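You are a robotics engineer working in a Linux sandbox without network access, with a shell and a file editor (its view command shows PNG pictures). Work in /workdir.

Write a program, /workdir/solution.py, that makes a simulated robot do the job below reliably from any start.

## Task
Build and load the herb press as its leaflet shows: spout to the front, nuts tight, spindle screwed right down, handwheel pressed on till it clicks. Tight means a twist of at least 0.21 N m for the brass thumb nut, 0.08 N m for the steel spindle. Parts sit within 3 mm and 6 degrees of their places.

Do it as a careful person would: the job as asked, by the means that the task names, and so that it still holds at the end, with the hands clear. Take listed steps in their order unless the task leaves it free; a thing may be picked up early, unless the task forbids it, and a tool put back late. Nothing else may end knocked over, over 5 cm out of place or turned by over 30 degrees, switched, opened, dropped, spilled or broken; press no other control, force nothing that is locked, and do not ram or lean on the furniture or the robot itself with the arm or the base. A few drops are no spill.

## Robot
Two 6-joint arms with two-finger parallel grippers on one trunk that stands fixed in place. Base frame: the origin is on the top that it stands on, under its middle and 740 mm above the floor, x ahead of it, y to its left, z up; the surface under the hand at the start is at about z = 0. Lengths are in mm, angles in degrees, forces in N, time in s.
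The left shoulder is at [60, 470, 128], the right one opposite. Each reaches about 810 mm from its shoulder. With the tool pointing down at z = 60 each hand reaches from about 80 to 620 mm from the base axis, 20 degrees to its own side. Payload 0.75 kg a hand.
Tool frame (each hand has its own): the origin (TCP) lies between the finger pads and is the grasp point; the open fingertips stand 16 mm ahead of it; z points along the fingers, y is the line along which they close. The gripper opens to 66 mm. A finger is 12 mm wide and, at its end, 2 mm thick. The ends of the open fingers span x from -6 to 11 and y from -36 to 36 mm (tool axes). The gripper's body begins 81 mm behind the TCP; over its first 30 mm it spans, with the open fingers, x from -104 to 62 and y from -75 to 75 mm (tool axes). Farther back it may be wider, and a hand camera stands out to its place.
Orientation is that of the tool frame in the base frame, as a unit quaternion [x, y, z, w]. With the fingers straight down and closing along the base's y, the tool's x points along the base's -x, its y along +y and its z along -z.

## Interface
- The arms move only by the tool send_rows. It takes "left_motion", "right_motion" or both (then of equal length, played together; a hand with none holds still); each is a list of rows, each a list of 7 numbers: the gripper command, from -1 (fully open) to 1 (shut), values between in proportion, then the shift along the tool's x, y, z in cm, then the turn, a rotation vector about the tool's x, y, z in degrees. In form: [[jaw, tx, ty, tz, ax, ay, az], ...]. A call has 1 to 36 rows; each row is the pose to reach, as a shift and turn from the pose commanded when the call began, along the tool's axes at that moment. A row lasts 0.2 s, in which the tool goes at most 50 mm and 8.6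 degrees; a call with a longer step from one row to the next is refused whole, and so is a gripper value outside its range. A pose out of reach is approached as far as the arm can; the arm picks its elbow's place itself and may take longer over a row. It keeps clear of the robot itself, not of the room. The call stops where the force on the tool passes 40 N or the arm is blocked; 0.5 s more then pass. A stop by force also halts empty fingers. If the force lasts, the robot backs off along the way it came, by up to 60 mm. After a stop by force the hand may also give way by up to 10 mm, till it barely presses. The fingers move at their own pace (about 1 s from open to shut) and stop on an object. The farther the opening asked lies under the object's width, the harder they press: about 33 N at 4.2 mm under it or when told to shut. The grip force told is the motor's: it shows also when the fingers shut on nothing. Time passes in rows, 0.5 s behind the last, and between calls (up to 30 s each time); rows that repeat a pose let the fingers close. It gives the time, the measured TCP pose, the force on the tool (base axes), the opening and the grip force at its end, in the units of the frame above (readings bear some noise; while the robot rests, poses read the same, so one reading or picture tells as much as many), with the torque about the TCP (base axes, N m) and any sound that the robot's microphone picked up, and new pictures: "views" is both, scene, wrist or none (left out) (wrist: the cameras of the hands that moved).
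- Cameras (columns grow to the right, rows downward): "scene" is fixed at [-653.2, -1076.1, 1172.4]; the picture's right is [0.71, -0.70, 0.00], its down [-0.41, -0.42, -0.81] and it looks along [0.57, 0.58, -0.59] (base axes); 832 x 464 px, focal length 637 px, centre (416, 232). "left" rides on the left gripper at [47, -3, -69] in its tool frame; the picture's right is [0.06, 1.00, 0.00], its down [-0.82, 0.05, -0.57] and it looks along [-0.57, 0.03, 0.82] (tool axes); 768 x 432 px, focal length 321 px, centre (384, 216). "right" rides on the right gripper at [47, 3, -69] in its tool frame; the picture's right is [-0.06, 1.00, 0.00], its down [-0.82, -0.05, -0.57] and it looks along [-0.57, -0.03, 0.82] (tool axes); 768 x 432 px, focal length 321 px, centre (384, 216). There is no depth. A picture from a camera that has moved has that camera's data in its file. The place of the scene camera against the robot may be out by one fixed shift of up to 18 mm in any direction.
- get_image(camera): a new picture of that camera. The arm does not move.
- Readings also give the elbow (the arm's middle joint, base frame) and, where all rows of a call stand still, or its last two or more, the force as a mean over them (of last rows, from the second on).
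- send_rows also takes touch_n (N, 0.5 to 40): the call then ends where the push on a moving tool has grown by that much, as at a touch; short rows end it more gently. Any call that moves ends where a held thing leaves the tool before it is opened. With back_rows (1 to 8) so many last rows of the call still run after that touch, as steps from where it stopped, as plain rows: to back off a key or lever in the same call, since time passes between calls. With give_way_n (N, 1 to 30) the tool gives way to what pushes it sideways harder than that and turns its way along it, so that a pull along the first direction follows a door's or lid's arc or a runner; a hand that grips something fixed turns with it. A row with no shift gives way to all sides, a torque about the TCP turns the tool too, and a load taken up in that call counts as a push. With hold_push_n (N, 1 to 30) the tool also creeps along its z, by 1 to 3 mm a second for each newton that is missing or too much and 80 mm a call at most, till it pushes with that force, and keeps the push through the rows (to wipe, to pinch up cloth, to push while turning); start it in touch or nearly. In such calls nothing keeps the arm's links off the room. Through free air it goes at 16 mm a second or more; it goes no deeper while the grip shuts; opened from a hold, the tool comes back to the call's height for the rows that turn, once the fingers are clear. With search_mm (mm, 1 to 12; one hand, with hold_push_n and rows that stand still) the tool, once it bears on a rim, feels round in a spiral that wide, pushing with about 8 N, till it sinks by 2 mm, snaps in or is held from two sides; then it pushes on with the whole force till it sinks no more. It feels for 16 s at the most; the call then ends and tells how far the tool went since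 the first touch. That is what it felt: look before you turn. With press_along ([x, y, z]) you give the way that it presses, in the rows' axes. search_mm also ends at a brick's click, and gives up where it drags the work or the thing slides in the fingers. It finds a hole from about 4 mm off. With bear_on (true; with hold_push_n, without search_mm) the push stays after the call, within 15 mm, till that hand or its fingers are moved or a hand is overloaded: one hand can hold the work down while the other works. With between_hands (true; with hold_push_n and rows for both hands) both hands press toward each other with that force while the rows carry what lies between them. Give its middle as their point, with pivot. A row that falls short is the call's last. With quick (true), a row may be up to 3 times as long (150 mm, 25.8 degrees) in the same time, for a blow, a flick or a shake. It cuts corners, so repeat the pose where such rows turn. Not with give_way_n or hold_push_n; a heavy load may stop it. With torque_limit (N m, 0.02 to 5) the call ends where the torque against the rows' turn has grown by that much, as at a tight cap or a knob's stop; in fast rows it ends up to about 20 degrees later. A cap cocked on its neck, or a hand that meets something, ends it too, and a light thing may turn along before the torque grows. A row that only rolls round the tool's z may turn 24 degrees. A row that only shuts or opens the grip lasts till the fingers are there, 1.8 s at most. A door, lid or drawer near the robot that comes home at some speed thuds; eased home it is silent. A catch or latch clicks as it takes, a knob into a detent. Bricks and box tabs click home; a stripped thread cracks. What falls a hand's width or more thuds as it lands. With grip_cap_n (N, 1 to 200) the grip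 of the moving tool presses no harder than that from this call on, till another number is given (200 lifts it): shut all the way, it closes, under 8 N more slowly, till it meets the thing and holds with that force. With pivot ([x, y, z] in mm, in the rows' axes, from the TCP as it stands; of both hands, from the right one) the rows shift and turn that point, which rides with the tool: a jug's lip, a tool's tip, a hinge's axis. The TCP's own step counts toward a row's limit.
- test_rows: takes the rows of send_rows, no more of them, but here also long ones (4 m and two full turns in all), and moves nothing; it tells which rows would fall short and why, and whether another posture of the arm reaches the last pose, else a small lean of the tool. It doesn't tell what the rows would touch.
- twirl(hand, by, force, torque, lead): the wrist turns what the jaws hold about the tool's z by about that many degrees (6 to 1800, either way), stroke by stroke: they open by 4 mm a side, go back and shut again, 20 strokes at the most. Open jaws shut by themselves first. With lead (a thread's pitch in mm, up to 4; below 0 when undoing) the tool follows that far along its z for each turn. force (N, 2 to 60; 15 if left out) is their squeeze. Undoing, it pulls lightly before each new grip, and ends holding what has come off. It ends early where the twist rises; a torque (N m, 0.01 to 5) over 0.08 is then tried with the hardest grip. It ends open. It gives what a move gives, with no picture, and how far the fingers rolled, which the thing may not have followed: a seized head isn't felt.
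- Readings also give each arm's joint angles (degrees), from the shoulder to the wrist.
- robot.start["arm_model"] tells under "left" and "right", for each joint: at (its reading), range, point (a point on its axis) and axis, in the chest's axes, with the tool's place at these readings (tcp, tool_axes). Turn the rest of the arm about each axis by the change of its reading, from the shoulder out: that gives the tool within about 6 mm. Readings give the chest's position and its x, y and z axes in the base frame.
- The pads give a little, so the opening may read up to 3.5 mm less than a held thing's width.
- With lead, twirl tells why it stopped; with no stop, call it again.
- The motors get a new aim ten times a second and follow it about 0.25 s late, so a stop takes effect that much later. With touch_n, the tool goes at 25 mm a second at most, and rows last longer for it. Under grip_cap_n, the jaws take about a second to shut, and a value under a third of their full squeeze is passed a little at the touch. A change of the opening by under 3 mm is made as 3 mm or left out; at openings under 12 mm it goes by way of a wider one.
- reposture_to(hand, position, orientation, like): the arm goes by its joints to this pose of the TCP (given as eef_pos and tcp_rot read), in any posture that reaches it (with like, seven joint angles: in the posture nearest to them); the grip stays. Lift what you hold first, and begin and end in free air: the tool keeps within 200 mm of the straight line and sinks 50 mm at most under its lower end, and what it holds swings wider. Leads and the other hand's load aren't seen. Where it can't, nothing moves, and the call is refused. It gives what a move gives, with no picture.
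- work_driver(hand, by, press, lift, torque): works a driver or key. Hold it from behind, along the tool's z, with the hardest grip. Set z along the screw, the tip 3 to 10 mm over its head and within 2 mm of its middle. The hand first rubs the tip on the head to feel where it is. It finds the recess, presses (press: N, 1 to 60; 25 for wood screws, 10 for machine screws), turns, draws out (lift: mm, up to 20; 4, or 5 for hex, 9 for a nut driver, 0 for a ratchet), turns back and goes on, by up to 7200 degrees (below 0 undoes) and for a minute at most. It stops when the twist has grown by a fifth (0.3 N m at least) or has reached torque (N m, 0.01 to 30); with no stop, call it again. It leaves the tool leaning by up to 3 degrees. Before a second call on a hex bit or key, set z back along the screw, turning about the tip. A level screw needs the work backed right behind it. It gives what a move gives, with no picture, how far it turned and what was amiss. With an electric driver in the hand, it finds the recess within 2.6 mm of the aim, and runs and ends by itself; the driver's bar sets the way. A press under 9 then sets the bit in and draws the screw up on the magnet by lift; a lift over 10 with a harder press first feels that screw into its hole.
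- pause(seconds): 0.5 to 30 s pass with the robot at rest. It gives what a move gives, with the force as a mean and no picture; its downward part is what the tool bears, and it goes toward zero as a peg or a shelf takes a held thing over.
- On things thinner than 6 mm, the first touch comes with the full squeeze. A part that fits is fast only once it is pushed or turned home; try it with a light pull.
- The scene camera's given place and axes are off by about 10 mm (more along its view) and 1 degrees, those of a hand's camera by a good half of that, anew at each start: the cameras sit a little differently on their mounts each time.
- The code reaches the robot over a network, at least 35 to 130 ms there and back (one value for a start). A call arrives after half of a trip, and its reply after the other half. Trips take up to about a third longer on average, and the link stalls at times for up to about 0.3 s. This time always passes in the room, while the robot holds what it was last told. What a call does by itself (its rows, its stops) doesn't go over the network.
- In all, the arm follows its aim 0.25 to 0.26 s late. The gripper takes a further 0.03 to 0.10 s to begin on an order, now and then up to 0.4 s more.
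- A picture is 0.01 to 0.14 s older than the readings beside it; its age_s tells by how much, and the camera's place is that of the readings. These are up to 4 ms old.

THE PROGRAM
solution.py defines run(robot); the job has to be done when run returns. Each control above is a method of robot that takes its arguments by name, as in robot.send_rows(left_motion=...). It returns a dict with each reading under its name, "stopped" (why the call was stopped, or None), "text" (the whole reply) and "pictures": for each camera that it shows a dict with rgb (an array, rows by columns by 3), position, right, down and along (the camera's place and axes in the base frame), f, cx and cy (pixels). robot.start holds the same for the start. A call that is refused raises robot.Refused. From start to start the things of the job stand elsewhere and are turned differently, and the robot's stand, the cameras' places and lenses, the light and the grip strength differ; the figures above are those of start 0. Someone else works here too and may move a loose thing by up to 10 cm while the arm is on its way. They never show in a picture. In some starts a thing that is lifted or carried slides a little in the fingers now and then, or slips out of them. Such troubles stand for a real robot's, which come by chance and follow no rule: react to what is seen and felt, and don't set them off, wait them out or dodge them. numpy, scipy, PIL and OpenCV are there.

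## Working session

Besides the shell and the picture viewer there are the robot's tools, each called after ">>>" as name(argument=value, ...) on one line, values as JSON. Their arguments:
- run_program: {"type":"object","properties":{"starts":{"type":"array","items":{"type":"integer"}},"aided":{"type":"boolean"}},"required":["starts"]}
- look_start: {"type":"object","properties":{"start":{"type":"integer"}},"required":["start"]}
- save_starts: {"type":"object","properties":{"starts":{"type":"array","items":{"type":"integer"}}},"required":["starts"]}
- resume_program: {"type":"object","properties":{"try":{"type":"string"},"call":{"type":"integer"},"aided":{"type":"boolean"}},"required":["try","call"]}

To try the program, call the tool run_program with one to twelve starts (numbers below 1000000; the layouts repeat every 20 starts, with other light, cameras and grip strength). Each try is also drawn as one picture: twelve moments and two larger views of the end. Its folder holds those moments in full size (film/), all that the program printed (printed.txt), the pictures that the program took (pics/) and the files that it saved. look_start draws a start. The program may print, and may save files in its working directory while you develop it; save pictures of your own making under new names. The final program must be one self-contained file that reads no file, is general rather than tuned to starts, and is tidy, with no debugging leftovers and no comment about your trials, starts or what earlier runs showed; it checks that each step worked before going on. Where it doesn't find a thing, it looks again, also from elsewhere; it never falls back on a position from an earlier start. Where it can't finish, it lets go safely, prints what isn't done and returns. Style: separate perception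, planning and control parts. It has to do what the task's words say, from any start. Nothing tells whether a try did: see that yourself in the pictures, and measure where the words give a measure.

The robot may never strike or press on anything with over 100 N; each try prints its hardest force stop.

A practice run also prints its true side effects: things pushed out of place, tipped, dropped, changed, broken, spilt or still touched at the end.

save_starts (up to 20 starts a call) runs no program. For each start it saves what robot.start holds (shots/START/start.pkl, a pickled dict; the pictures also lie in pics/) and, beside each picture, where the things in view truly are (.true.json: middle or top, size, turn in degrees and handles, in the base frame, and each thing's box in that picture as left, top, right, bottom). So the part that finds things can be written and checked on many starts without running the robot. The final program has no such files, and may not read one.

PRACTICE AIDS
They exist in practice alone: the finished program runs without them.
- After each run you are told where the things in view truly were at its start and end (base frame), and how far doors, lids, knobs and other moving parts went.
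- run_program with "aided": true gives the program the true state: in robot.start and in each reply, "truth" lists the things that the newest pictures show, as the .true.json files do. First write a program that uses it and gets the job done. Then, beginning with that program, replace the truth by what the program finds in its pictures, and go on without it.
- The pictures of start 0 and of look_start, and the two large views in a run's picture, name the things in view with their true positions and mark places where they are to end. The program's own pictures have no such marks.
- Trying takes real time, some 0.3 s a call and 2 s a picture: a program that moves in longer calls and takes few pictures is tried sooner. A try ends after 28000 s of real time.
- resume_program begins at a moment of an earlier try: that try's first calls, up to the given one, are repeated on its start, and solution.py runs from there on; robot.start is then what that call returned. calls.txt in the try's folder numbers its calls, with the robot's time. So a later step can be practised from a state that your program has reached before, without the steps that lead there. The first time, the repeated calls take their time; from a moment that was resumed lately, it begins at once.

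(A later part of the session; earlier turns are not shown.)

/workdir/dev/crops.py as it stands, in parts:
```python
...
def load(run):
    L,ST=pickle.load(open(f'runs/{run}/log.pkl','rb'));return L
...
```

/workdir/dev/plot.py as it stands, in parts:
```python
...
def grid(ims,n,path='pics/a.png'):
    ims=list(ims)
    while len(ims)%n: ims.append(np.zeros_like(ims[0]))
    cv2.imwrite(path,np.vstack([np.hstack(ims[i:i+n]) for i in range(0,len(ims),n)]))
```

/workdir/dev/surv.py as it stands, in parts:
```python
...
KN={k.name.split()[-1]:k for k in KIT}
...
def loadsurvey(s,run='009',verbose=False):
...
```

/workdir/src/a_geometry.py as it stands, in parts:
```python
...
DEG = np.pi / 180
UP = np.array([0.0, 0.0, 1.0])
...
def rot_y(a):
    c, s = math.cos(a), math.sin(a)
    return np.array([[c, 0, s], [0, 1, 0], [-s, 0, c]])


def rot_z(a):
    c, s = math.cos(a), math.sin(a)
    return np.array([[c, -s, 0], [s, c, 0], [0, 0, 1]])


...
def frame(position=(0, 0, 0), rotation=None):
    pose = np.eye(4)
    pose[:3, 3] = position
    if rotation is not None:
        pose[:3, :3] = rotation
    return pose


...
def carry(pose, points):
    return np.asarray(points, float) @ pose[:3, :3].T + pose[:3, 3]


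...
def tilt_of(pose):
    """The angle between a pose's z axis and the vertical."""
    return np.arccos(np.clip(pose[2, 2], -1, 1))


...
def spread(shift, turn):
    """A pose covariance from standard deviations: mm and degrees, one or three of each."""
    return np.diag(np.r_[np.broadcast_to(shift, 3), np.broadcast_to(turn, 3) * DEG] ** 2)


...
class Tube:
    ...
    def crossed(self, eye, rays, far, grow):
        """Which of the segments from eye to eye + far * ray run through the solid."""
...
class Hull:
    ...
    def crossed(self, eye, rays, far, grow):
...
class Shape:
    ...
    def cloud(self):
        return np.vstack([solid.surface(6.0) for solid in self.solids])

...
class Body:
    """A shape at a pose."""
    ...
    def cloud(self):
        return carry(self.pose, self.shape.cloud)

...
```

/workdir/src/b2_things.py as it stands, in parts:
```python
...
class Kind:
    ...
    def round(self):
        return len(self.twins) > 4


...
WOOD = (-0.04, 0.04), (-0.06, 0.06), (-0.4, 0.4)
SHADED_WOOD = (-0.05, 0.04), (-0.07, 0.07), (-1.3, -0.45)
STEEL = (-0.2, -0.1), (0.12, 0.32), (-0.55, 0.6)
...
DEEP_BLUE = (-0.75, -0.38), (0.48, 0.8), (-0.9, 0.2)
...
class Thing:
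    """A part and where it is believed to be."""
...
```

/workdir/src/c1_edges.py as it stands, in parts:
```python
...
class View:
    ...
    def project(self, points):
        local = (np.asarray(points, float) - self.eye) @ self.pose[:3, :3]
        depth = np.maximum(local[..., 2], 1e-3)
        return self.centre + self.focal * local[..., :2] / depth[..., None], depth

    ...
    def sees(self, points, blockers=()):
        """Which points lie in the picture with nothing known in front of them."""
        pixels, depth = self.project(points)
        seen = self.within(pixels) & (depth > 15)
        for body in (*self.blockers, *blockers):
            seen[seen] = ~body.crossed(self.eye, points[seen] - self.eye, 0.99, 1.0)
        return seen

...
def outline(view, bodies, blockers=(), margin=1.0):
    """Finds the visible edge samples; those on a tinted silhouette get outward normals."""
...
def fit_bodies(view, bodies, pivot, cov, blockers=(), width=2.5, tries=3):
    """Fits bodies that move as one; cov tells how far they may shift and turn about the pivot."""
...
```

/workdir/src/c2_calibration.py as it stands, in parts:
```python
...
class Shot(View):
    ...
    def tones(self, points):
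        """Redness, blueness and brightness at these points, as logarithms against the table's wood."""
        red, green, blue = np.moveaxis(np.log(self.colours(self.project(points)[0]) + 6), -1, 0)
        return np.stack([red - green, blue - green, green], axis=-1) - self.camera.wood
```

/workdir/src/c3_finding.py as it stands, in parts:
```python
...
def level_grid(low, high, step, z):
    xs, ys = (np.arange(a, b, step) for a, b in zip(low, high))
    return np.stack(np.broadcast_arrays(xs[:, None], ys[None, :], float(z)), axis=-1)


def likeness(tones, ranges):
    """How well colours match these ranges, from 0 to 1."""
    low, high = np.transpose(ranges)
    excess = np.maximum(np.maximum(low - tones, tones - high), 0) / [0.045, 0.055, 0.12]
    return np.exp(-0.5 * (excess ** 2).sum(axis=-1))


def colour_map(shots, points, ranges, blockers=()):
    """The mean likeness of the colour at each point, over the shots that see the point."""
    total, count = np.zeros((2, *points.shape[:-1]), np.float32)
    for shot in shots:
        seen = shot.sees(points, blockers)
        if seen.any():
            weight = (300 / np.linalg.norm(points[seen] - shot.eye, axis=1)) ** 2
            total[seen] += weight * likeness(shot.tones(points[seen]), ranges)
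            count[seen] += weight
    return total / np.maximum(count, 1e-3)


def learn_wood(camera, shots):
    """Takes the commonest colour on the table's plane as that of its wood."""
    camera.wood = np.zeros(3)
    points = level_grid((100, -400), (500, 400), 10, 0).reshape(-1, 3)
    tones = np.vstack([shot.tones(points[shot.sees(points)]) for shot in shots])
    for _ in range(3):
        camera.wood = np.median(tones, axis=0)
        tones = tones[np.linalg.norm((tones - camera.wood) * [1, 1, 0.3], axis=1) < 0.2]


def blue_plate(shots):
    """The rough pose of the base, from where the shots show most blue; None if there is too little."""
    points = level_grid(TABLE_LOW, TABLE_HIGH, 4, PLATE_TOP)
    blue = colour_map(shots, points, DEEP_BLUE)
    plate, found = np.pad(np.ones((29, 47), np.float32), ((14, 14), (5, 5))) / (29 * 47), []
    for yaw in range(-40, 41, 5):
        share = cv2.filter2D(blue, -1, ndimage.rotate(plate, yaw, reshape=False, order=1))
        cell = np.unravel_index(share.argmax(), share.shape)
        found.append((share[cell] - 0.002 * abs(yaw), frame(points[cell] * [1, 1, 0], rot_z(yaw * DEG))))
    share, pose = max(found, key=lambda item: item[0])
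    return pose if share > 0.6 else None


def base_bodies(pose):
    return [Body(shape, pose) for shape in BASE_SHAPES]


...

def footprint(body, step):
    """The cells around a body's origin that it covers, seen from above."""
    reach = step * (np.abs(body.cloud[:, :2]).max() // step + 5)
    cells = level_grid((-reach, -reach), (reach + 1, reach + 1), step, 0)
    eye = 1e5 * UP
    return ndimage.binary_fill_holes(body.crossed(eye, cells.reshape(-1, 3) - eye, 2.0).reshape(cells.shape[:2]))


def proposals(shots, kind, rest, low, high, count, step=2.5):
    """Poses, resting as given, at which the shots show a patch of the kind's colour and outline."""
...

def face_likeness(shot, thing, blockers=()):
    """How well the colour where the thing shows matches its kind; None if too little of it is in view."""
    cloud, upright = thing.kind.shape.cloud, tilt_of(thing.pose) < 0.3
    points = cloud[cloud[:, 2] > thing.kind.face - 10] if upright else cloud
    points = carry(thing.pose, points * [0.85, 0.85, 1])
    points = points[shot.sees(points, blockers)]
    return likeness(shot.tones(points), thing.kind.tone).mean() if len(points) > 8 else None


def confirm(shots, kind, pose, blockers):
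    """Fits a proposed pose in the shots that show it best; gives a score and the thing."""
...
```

View /workdir/pics/a.png

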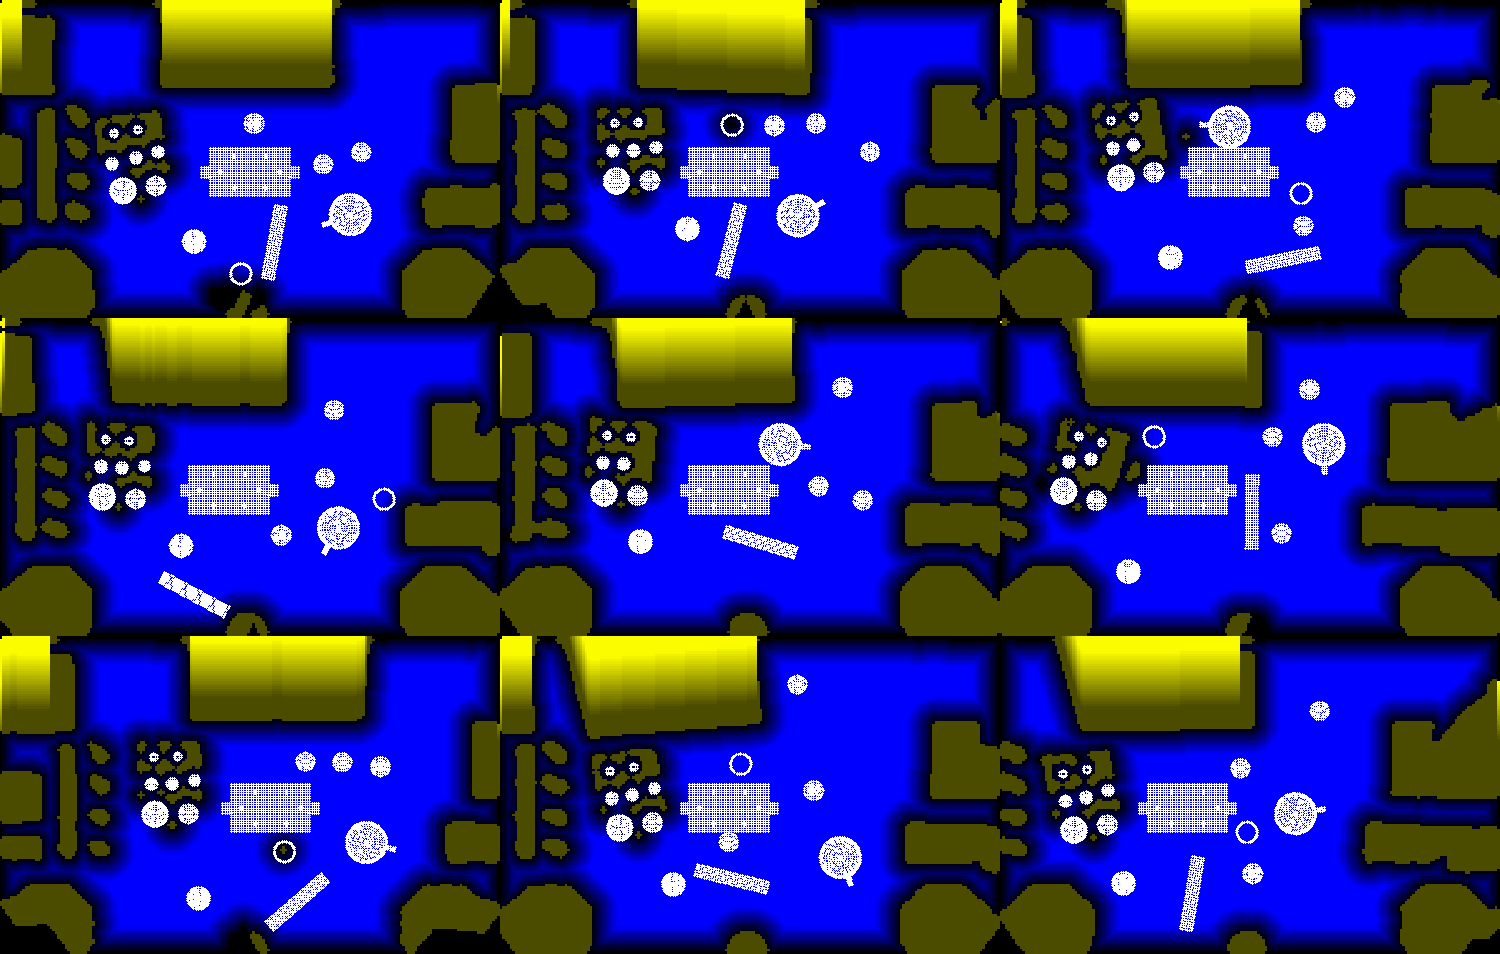

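```bash
cd /workdir && cat > dev/det2.py <<'E'
from surv import *
ims=[]
for s,n in((3,'spindle'),(10,'spindle'),(13,'spindle'),(10,'cylinder'),(6,'cylinder')):
    shots,T,B=loadsurvey(s);k=KN[n];t=[t for t in T if t['name'].endswith(n)][0];c=np.array(t['centre'],float)
    rest=k.tipped[0] if n=='spindle' else frame()
    P=proposals(shots,k,rest,TABLE_LOW,TABLE_HIGH,30);d=[np.linalg.norm(Thing(k,p).middle-c) for p in P];i=np.argmin(d)
    sc,th=confirm(shots,k,P[i],base_bodies(B));print(s,n,len(P),i,round(d[i],1),round(sc,2),np.linalg.norm(th.middle-c).round(1))
    V=sorted([v for v in shots if v.sees(c[None])[0]],key=lambda v:np.linalg.norm(v.eye-c))[:4]
    for v in V:
        p,dd=v.project(c);sz=110*v.focal/dd;z=190/sz
        im=cv2.warpAffine(v.rgb[:,:,::-1],np.array([[1/z,0,p[0]-sz/2],[0,1/z,p[1]-sz/2]]),(190,190),flags=cv2.INTER_CUBIC|cv2.WARP_INVERSE_MAP);ims.append(im.copy())
        e=outline(v,[th.body])
        for q in e.pixels[::2]:cv2.circle(im,tuple(((q-p+sz/2)*z*8).astype(int)),5,(0,255,0),-1,cv2.LINE_AA,3)
        f=fit_bodies(v,[th.body],th.middle,spread(2,(.3,.3,3)));print('   ',round(f.score,2),round(f.seen,2),face_likeness(v,th),v.tones(carry(th.pose,[(0,0,58)])))
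        ims.append(im)
    while len(ims)%8: ims.append(0*ims[0])
grid(ims,8)
E
time timeout 570 python3 dev/det2.py
```

```text
3 spindle 30 12 108.3 0.31 109.4
    0.32 0.8 0.9120769072914838 [[-0.1   0.2   0.28]]
    0.31 0.82 0.9181320165614939 [[-0.11  0.2   0.29]]
    0.3 0.34 0.8687252962337683 [[-0.11  0.2   0.29]]
    0.31 0.86 0.9291075606274821 [[-0.11  0.2   0.2 ]]
10 spindle 30 28 291.1 0.25 296.6
    0.0 0.0 None [[-0.05  0.1  -1.39]]
    0.35 0.44 0.6505703568943851 [[-0.1   0.18  0.04]]
    0.22 0.8 0.6963447574591325 [[-0.1   0.18  0.03]]
    0.22 0.79 0.7384921663302074 [[-0.1   0.18  0.07]]
13 spindle 30 24 3.1 0.45 1.8
    0.46 0.8 0.7526346268220317 [[-0.12  0.24 -0.19]]
    0.47 0.8 0.7038092584698263 [[-0.13  0.25  0.25]]
    0.43 0.79 0.7820681433116786 [[-0.13  0.24  0.23]]
    0.49 0.8 0.7189511398041312 [[-0.13  0.24  0.11]]
10 cylinder 30 14 8.0 0.58 1.6
    0.65 0.67 0.8029788205118974 [[ 0.    0.01 -1.29]]
    0.6 0.61 0.9117282174815314 [[ 0.02 -0.07 -0.75]]
    0.55 0.6 0.844410552913025 [[ 0.   -0.02 -0.48]]
    0.65 0.59 0.5950030793209083 [[-0.01  0.   -0.79]]
6 cylinder 30 0 20.9 0.33 2.8
    0.54 0.6 0.8914546654988913 [[-0.01 -0.   -0.56]]
    0.49 0.6 0.8575329776439481 [[ 0.04 -0.04 -0.71]]
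    0.5 0.56 0.8021466325285053 [[-0.01 -0.   -0.63]]
    0.51 0.58 0.7009717567615249 [[-0.02  0.02 -0.71]]
real	0m24.880s
user	0m32.399s
sys	0m0.421s
```

```bash
cd /workdir && python3 - <<'E'
s=open('src/c3_finding.py').read()
a=s.index('def colour_map');b=s.index('def learn_wood')
s=s[:a]+'''def edge_field(image):
    """The edges of an image as complex numbers: strength from 0 to 1, at twice their angle."""
    slope = cv2.Sobel(image, -1, 1, 0) + 1j * cv2.Sobel(image, -1, 0, 1)
    doubled = (slope ** 2).reshape(*image.shape[:2], -1).sum(axis=2)
    return doubled / (np.abs(doubled) + 0.35)


def level_maps(shots, points, ranges):
    """Lays the shots onto a level grid; gives their mean likeness to a colour, and their mean edges."""
    colour, edges, count = (np.zeros(points.shape[:2], kind) for kind in (float, complex, float))
    for shot in shots:
        seen = shot.sees(points)
        if seen.any():
            window = ndimage.find_objects(seen.astype(int))[0]
            tones = shot.tones(points[window])
            weight = ndimage.binary_erosion(seen[window]) * 1e5 / ((points[window] - shot.eye) ** 2).sum(axis=2)
            colour[window] += weight * likeness(tones, ranges)
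            edges[window] += weight * edge_field(tones * [2, 2, 1])
            count[window] += weight
    return colour / np.maximum(count, 0.3), edges / np.maximum(count, 0.3)


def correlate(image, kernel):
    return cv2.filter2D(image.astype(np.float32), -1, kernel.astype(np.float32), borderType=cv2.BORDER_CONSTANT)


'''+s[b:]
s=s.replace('blue = colour_map(shots, points, DEEP_BLUE)','blue, _ = level_maps(shots, points, DEEP_BLUE)')
s=s.replace('np.ones((29, 47), np.float32)','np.ones((29, 47))').replace('cv2.filter2D(blue, -1, ndimage','correlate(blue, ndimage')
a=s.index('def footprint');b=s.index('def face_likeness')
s=s[:a]+'''@functools.lru_cache(maxsize=None)
def stencils(kind, tilt, step):
    """For each way that a part may face: its yaw and the kernels that match its patch and its rim from above."""
    found, fine = [], 3
    for yaw in np.arange(0, 1 if kind.round and tilt < 0.1 else 360, 7.5) * DEG:
        body = Body(kind.shape, frame(rotation=rot_z(yaw) @ rot_y(tilt)))
        half = int(np.abs(body.cloud[:, :2]).max() / step) + 6
        reach = (half + (fine - 1) / (2 * fine)) * step
        cells = level_grid((-reach, -reach), (reach + 0.1, reach + 0.1), step / fine, 0)
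        covered = body.crossed(1e5 * UP, cells.reshape(-1, 3) - 1e5 * UP, 2.0).reshape(cells.shape[:2])
        inside = cv2.resize(ndimage.binary_fill_holes(covered) * 1.0, (2 * half + 1,) * 2, interpolation=cv2.INTER_AREA)
        around = ndimage.binary_dilation(inside > 0, iterations=3) & (inside == 0)
        rim = edge_field(0.2 * inside)
        found.append((yaw, inside / inside.sum() - 0.5 * around / around.sum(), rim / np.abs(rim).sum()))
    return found


def proposals(shots, kind, rest, low, high, count, step=2.5):
    """Poses, resting as given, at which the shots show a patch of the kind's colour and outline."""
    tilt = round(tilt_of(rest), 3)
    points = level_grid(low, high, step, rest[2, 3] + (kind.face if tilt < 0.1 else 4))
    colour, edges = level_maps(shots, points, kind.tone)
    best, yaws = np.zeros((2, *colour.shape))
    for yaw, patch, rim in stencils(kind, tilt, step):
        match = np.maximum(correlate(edges.real, rim.real) + correlate(edges.imag, rim.imag), 0)
        score = match * np.maximum(correlate(colour, patch) + 0.15, 0)
        best, yaws = np.maximum(score, best), np.where(score > best, yaw, yaws)
    peaks = np.argwhere((best == ndimage.maximum_filter(best, 9)) & (best > max(0.02, 0.3 * best.max())))
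    peaks = sorted(map(tuple, peaks), key=lambda cell: -best[cell])[:count]
    return [frame(points[cell] * [1, 1, 0], rot_z(yaws[cell])) @ rest for cell in peaks]


'''+s[b:]
open('src/c3_finding.py','w').write(s)
s=open('src/b2_things.py').read()
s=s.replace("SHADED_WOOD = (-0.05, 0.04), (-0.07, 0.07), (-1.3, -0.45)","SHADED_WOOD = (-0.05, 0.04), (-0.07, 0.07), (-1.5, -0.4)")
open('src/b2_things.py','w').write(s)
E
time OMP_NUM_THREADS=1 timeout 570 python3 dev/det.py 2 3 6 10 13 16
```

```text
2 pan 0.65/3y2; crossbeam 0.75/1y180 [0.31]; cylinder 0.51/4; sieve 0.57/1; handwheel 0.57/2; bag 0.65/3 0.63/4; divider 0.80/3; ram 0.56/1 [0.31]; pillar 0.71/4 0.71/4; nut 0.60/1 0.56/1; spindle 0.46/2 30 5526
3 pan 0.66/2y5; crossbeam 0.67/2y-180; cylinder 0.65/2; sieve 0.65/0; handwheel 0.61/3; bag 0.62/4 0.60/5; divider 0.83/2; ram 0.51/1; pillar 0.79/2 0.79/2; nut 0.61/2 0.58/1; spindle 0.47/2 [0.31] 30 5379
6 pan 0.63/2y2; crossbeam 0.67/2y180 [0.32]; cylinder 0.53/4; sieve 0.69/1; handwheel 0.65/3; bag 0.62/3 0.58/4; divider 0.83/1; ram 0.65/1; pillar 0.83/1 0.81/1; nut 0.63/2 0.59/2; spindle 0.56/2 [0.38] 33 5419
10 pan 0.57/2y-1; crossbeam 0.63/3y-180 [0.31]; cylinder 0.59/1; sieve 0.62/0; handwheel 0.58/4; bag 0.62/4 0.60/4; divider 0.81/3; ram 0.47/1 [0.33]; pillar 0.76/2 0.76/2; nut 0.56/1 0.55/1; spindle 0.38/0 31 5365
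13 pan 0.67/2y-0; crossbeam 0.73/3y-0 [0.33]; cylinder 0.63/3; sieve 0.69/1; handwheel 0.60/2; bag 0.63/5 0.62/5; divider 0.81/2; ram 0.55/2; pillar 0.81/2 0.74/1; nut 0.61/1 0.57/1; spindle 0.45/1 [0.32] 32 4957
16 pan 0.68/3y-1; crossbeam 0.68/2y-180 [0.32]; cylinder 0.58/3; sieve 0.66/0; handwheel 0.61/3; bag 0.68/2 0.61/2; divider 0.81/2; ram 0.61/1; pillar 0.79/2 0.79/2; nut 0.66/2 0.63/2; spindle 0.53/1 [0.38] 28 5562
real	3m31.872s
user	3m7.628s
sys	0m6.050s
```

```bash
cd /workdir && python3 - <<'E'
import pickle,numpy as np
d=pickle.load(open('shots/0/start.pkl','rb'));print(d['arm_model']['left']['range'],d.keys())
import sys;sys.path.insert(0,'dev')
from surv import *
for s in (3,16):
    shots,T,B=loadsurvey(s)
    n=[np.array(t['centre']) for t in T if t['name'].endswith('nut')];si=[np.array(t['centre']) for t in T if t['name'].endswith('divider')][0];pi=[np.array(t['centre']) for t in T if t['name'].endswith('pillar')]
    P=np.array([(n[0]+n[1])/2,(pi[0]+pi[1])/2,(n[0]+pi[0])/2,(n[1]+si)/2]);P[:,2]=10
    A=np.vstack([v.tones(P[v.sees(P)]) for v in shots if v.sees(P).any()]);print(np.percentile(A,[10,50,90],axis=0).T)
E
```

```text
[[-175.0, 175.0], [-104.0, 70.0], [0.0, 0.0], [2.0, 178.0], [-175.0, 175.0], [-105.0, 126.0], [-175.0, 175.0]] dict_keys(['stopped', 'text', 'clock', 'left_eef_pos', 'left_tcp_rot', 'left_force', 'left_moment', 'left_finger_gap', 'left_grip_force', 'left_joint angles', 'left_elbow', 'right_eef_pos', 'right_tcp_rot', 'right_force', 'right_moment', 'right_finger_gap', 'right_grip_force', 'right_joint angles', 'right_elbow', 'chest position', 'chest axes', 'pictures', 'arm_model'])
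[[ 0.11  0.17  0.19]
 [-0.12 -0.09 -0.01]
 [-0.78 -0.59 -0.52]]
[[ 0.11  0.18  0.2 ]
 [-0.12 -0.1  -0.  ]
 [-0.79 -0.66 -0.55]]
```

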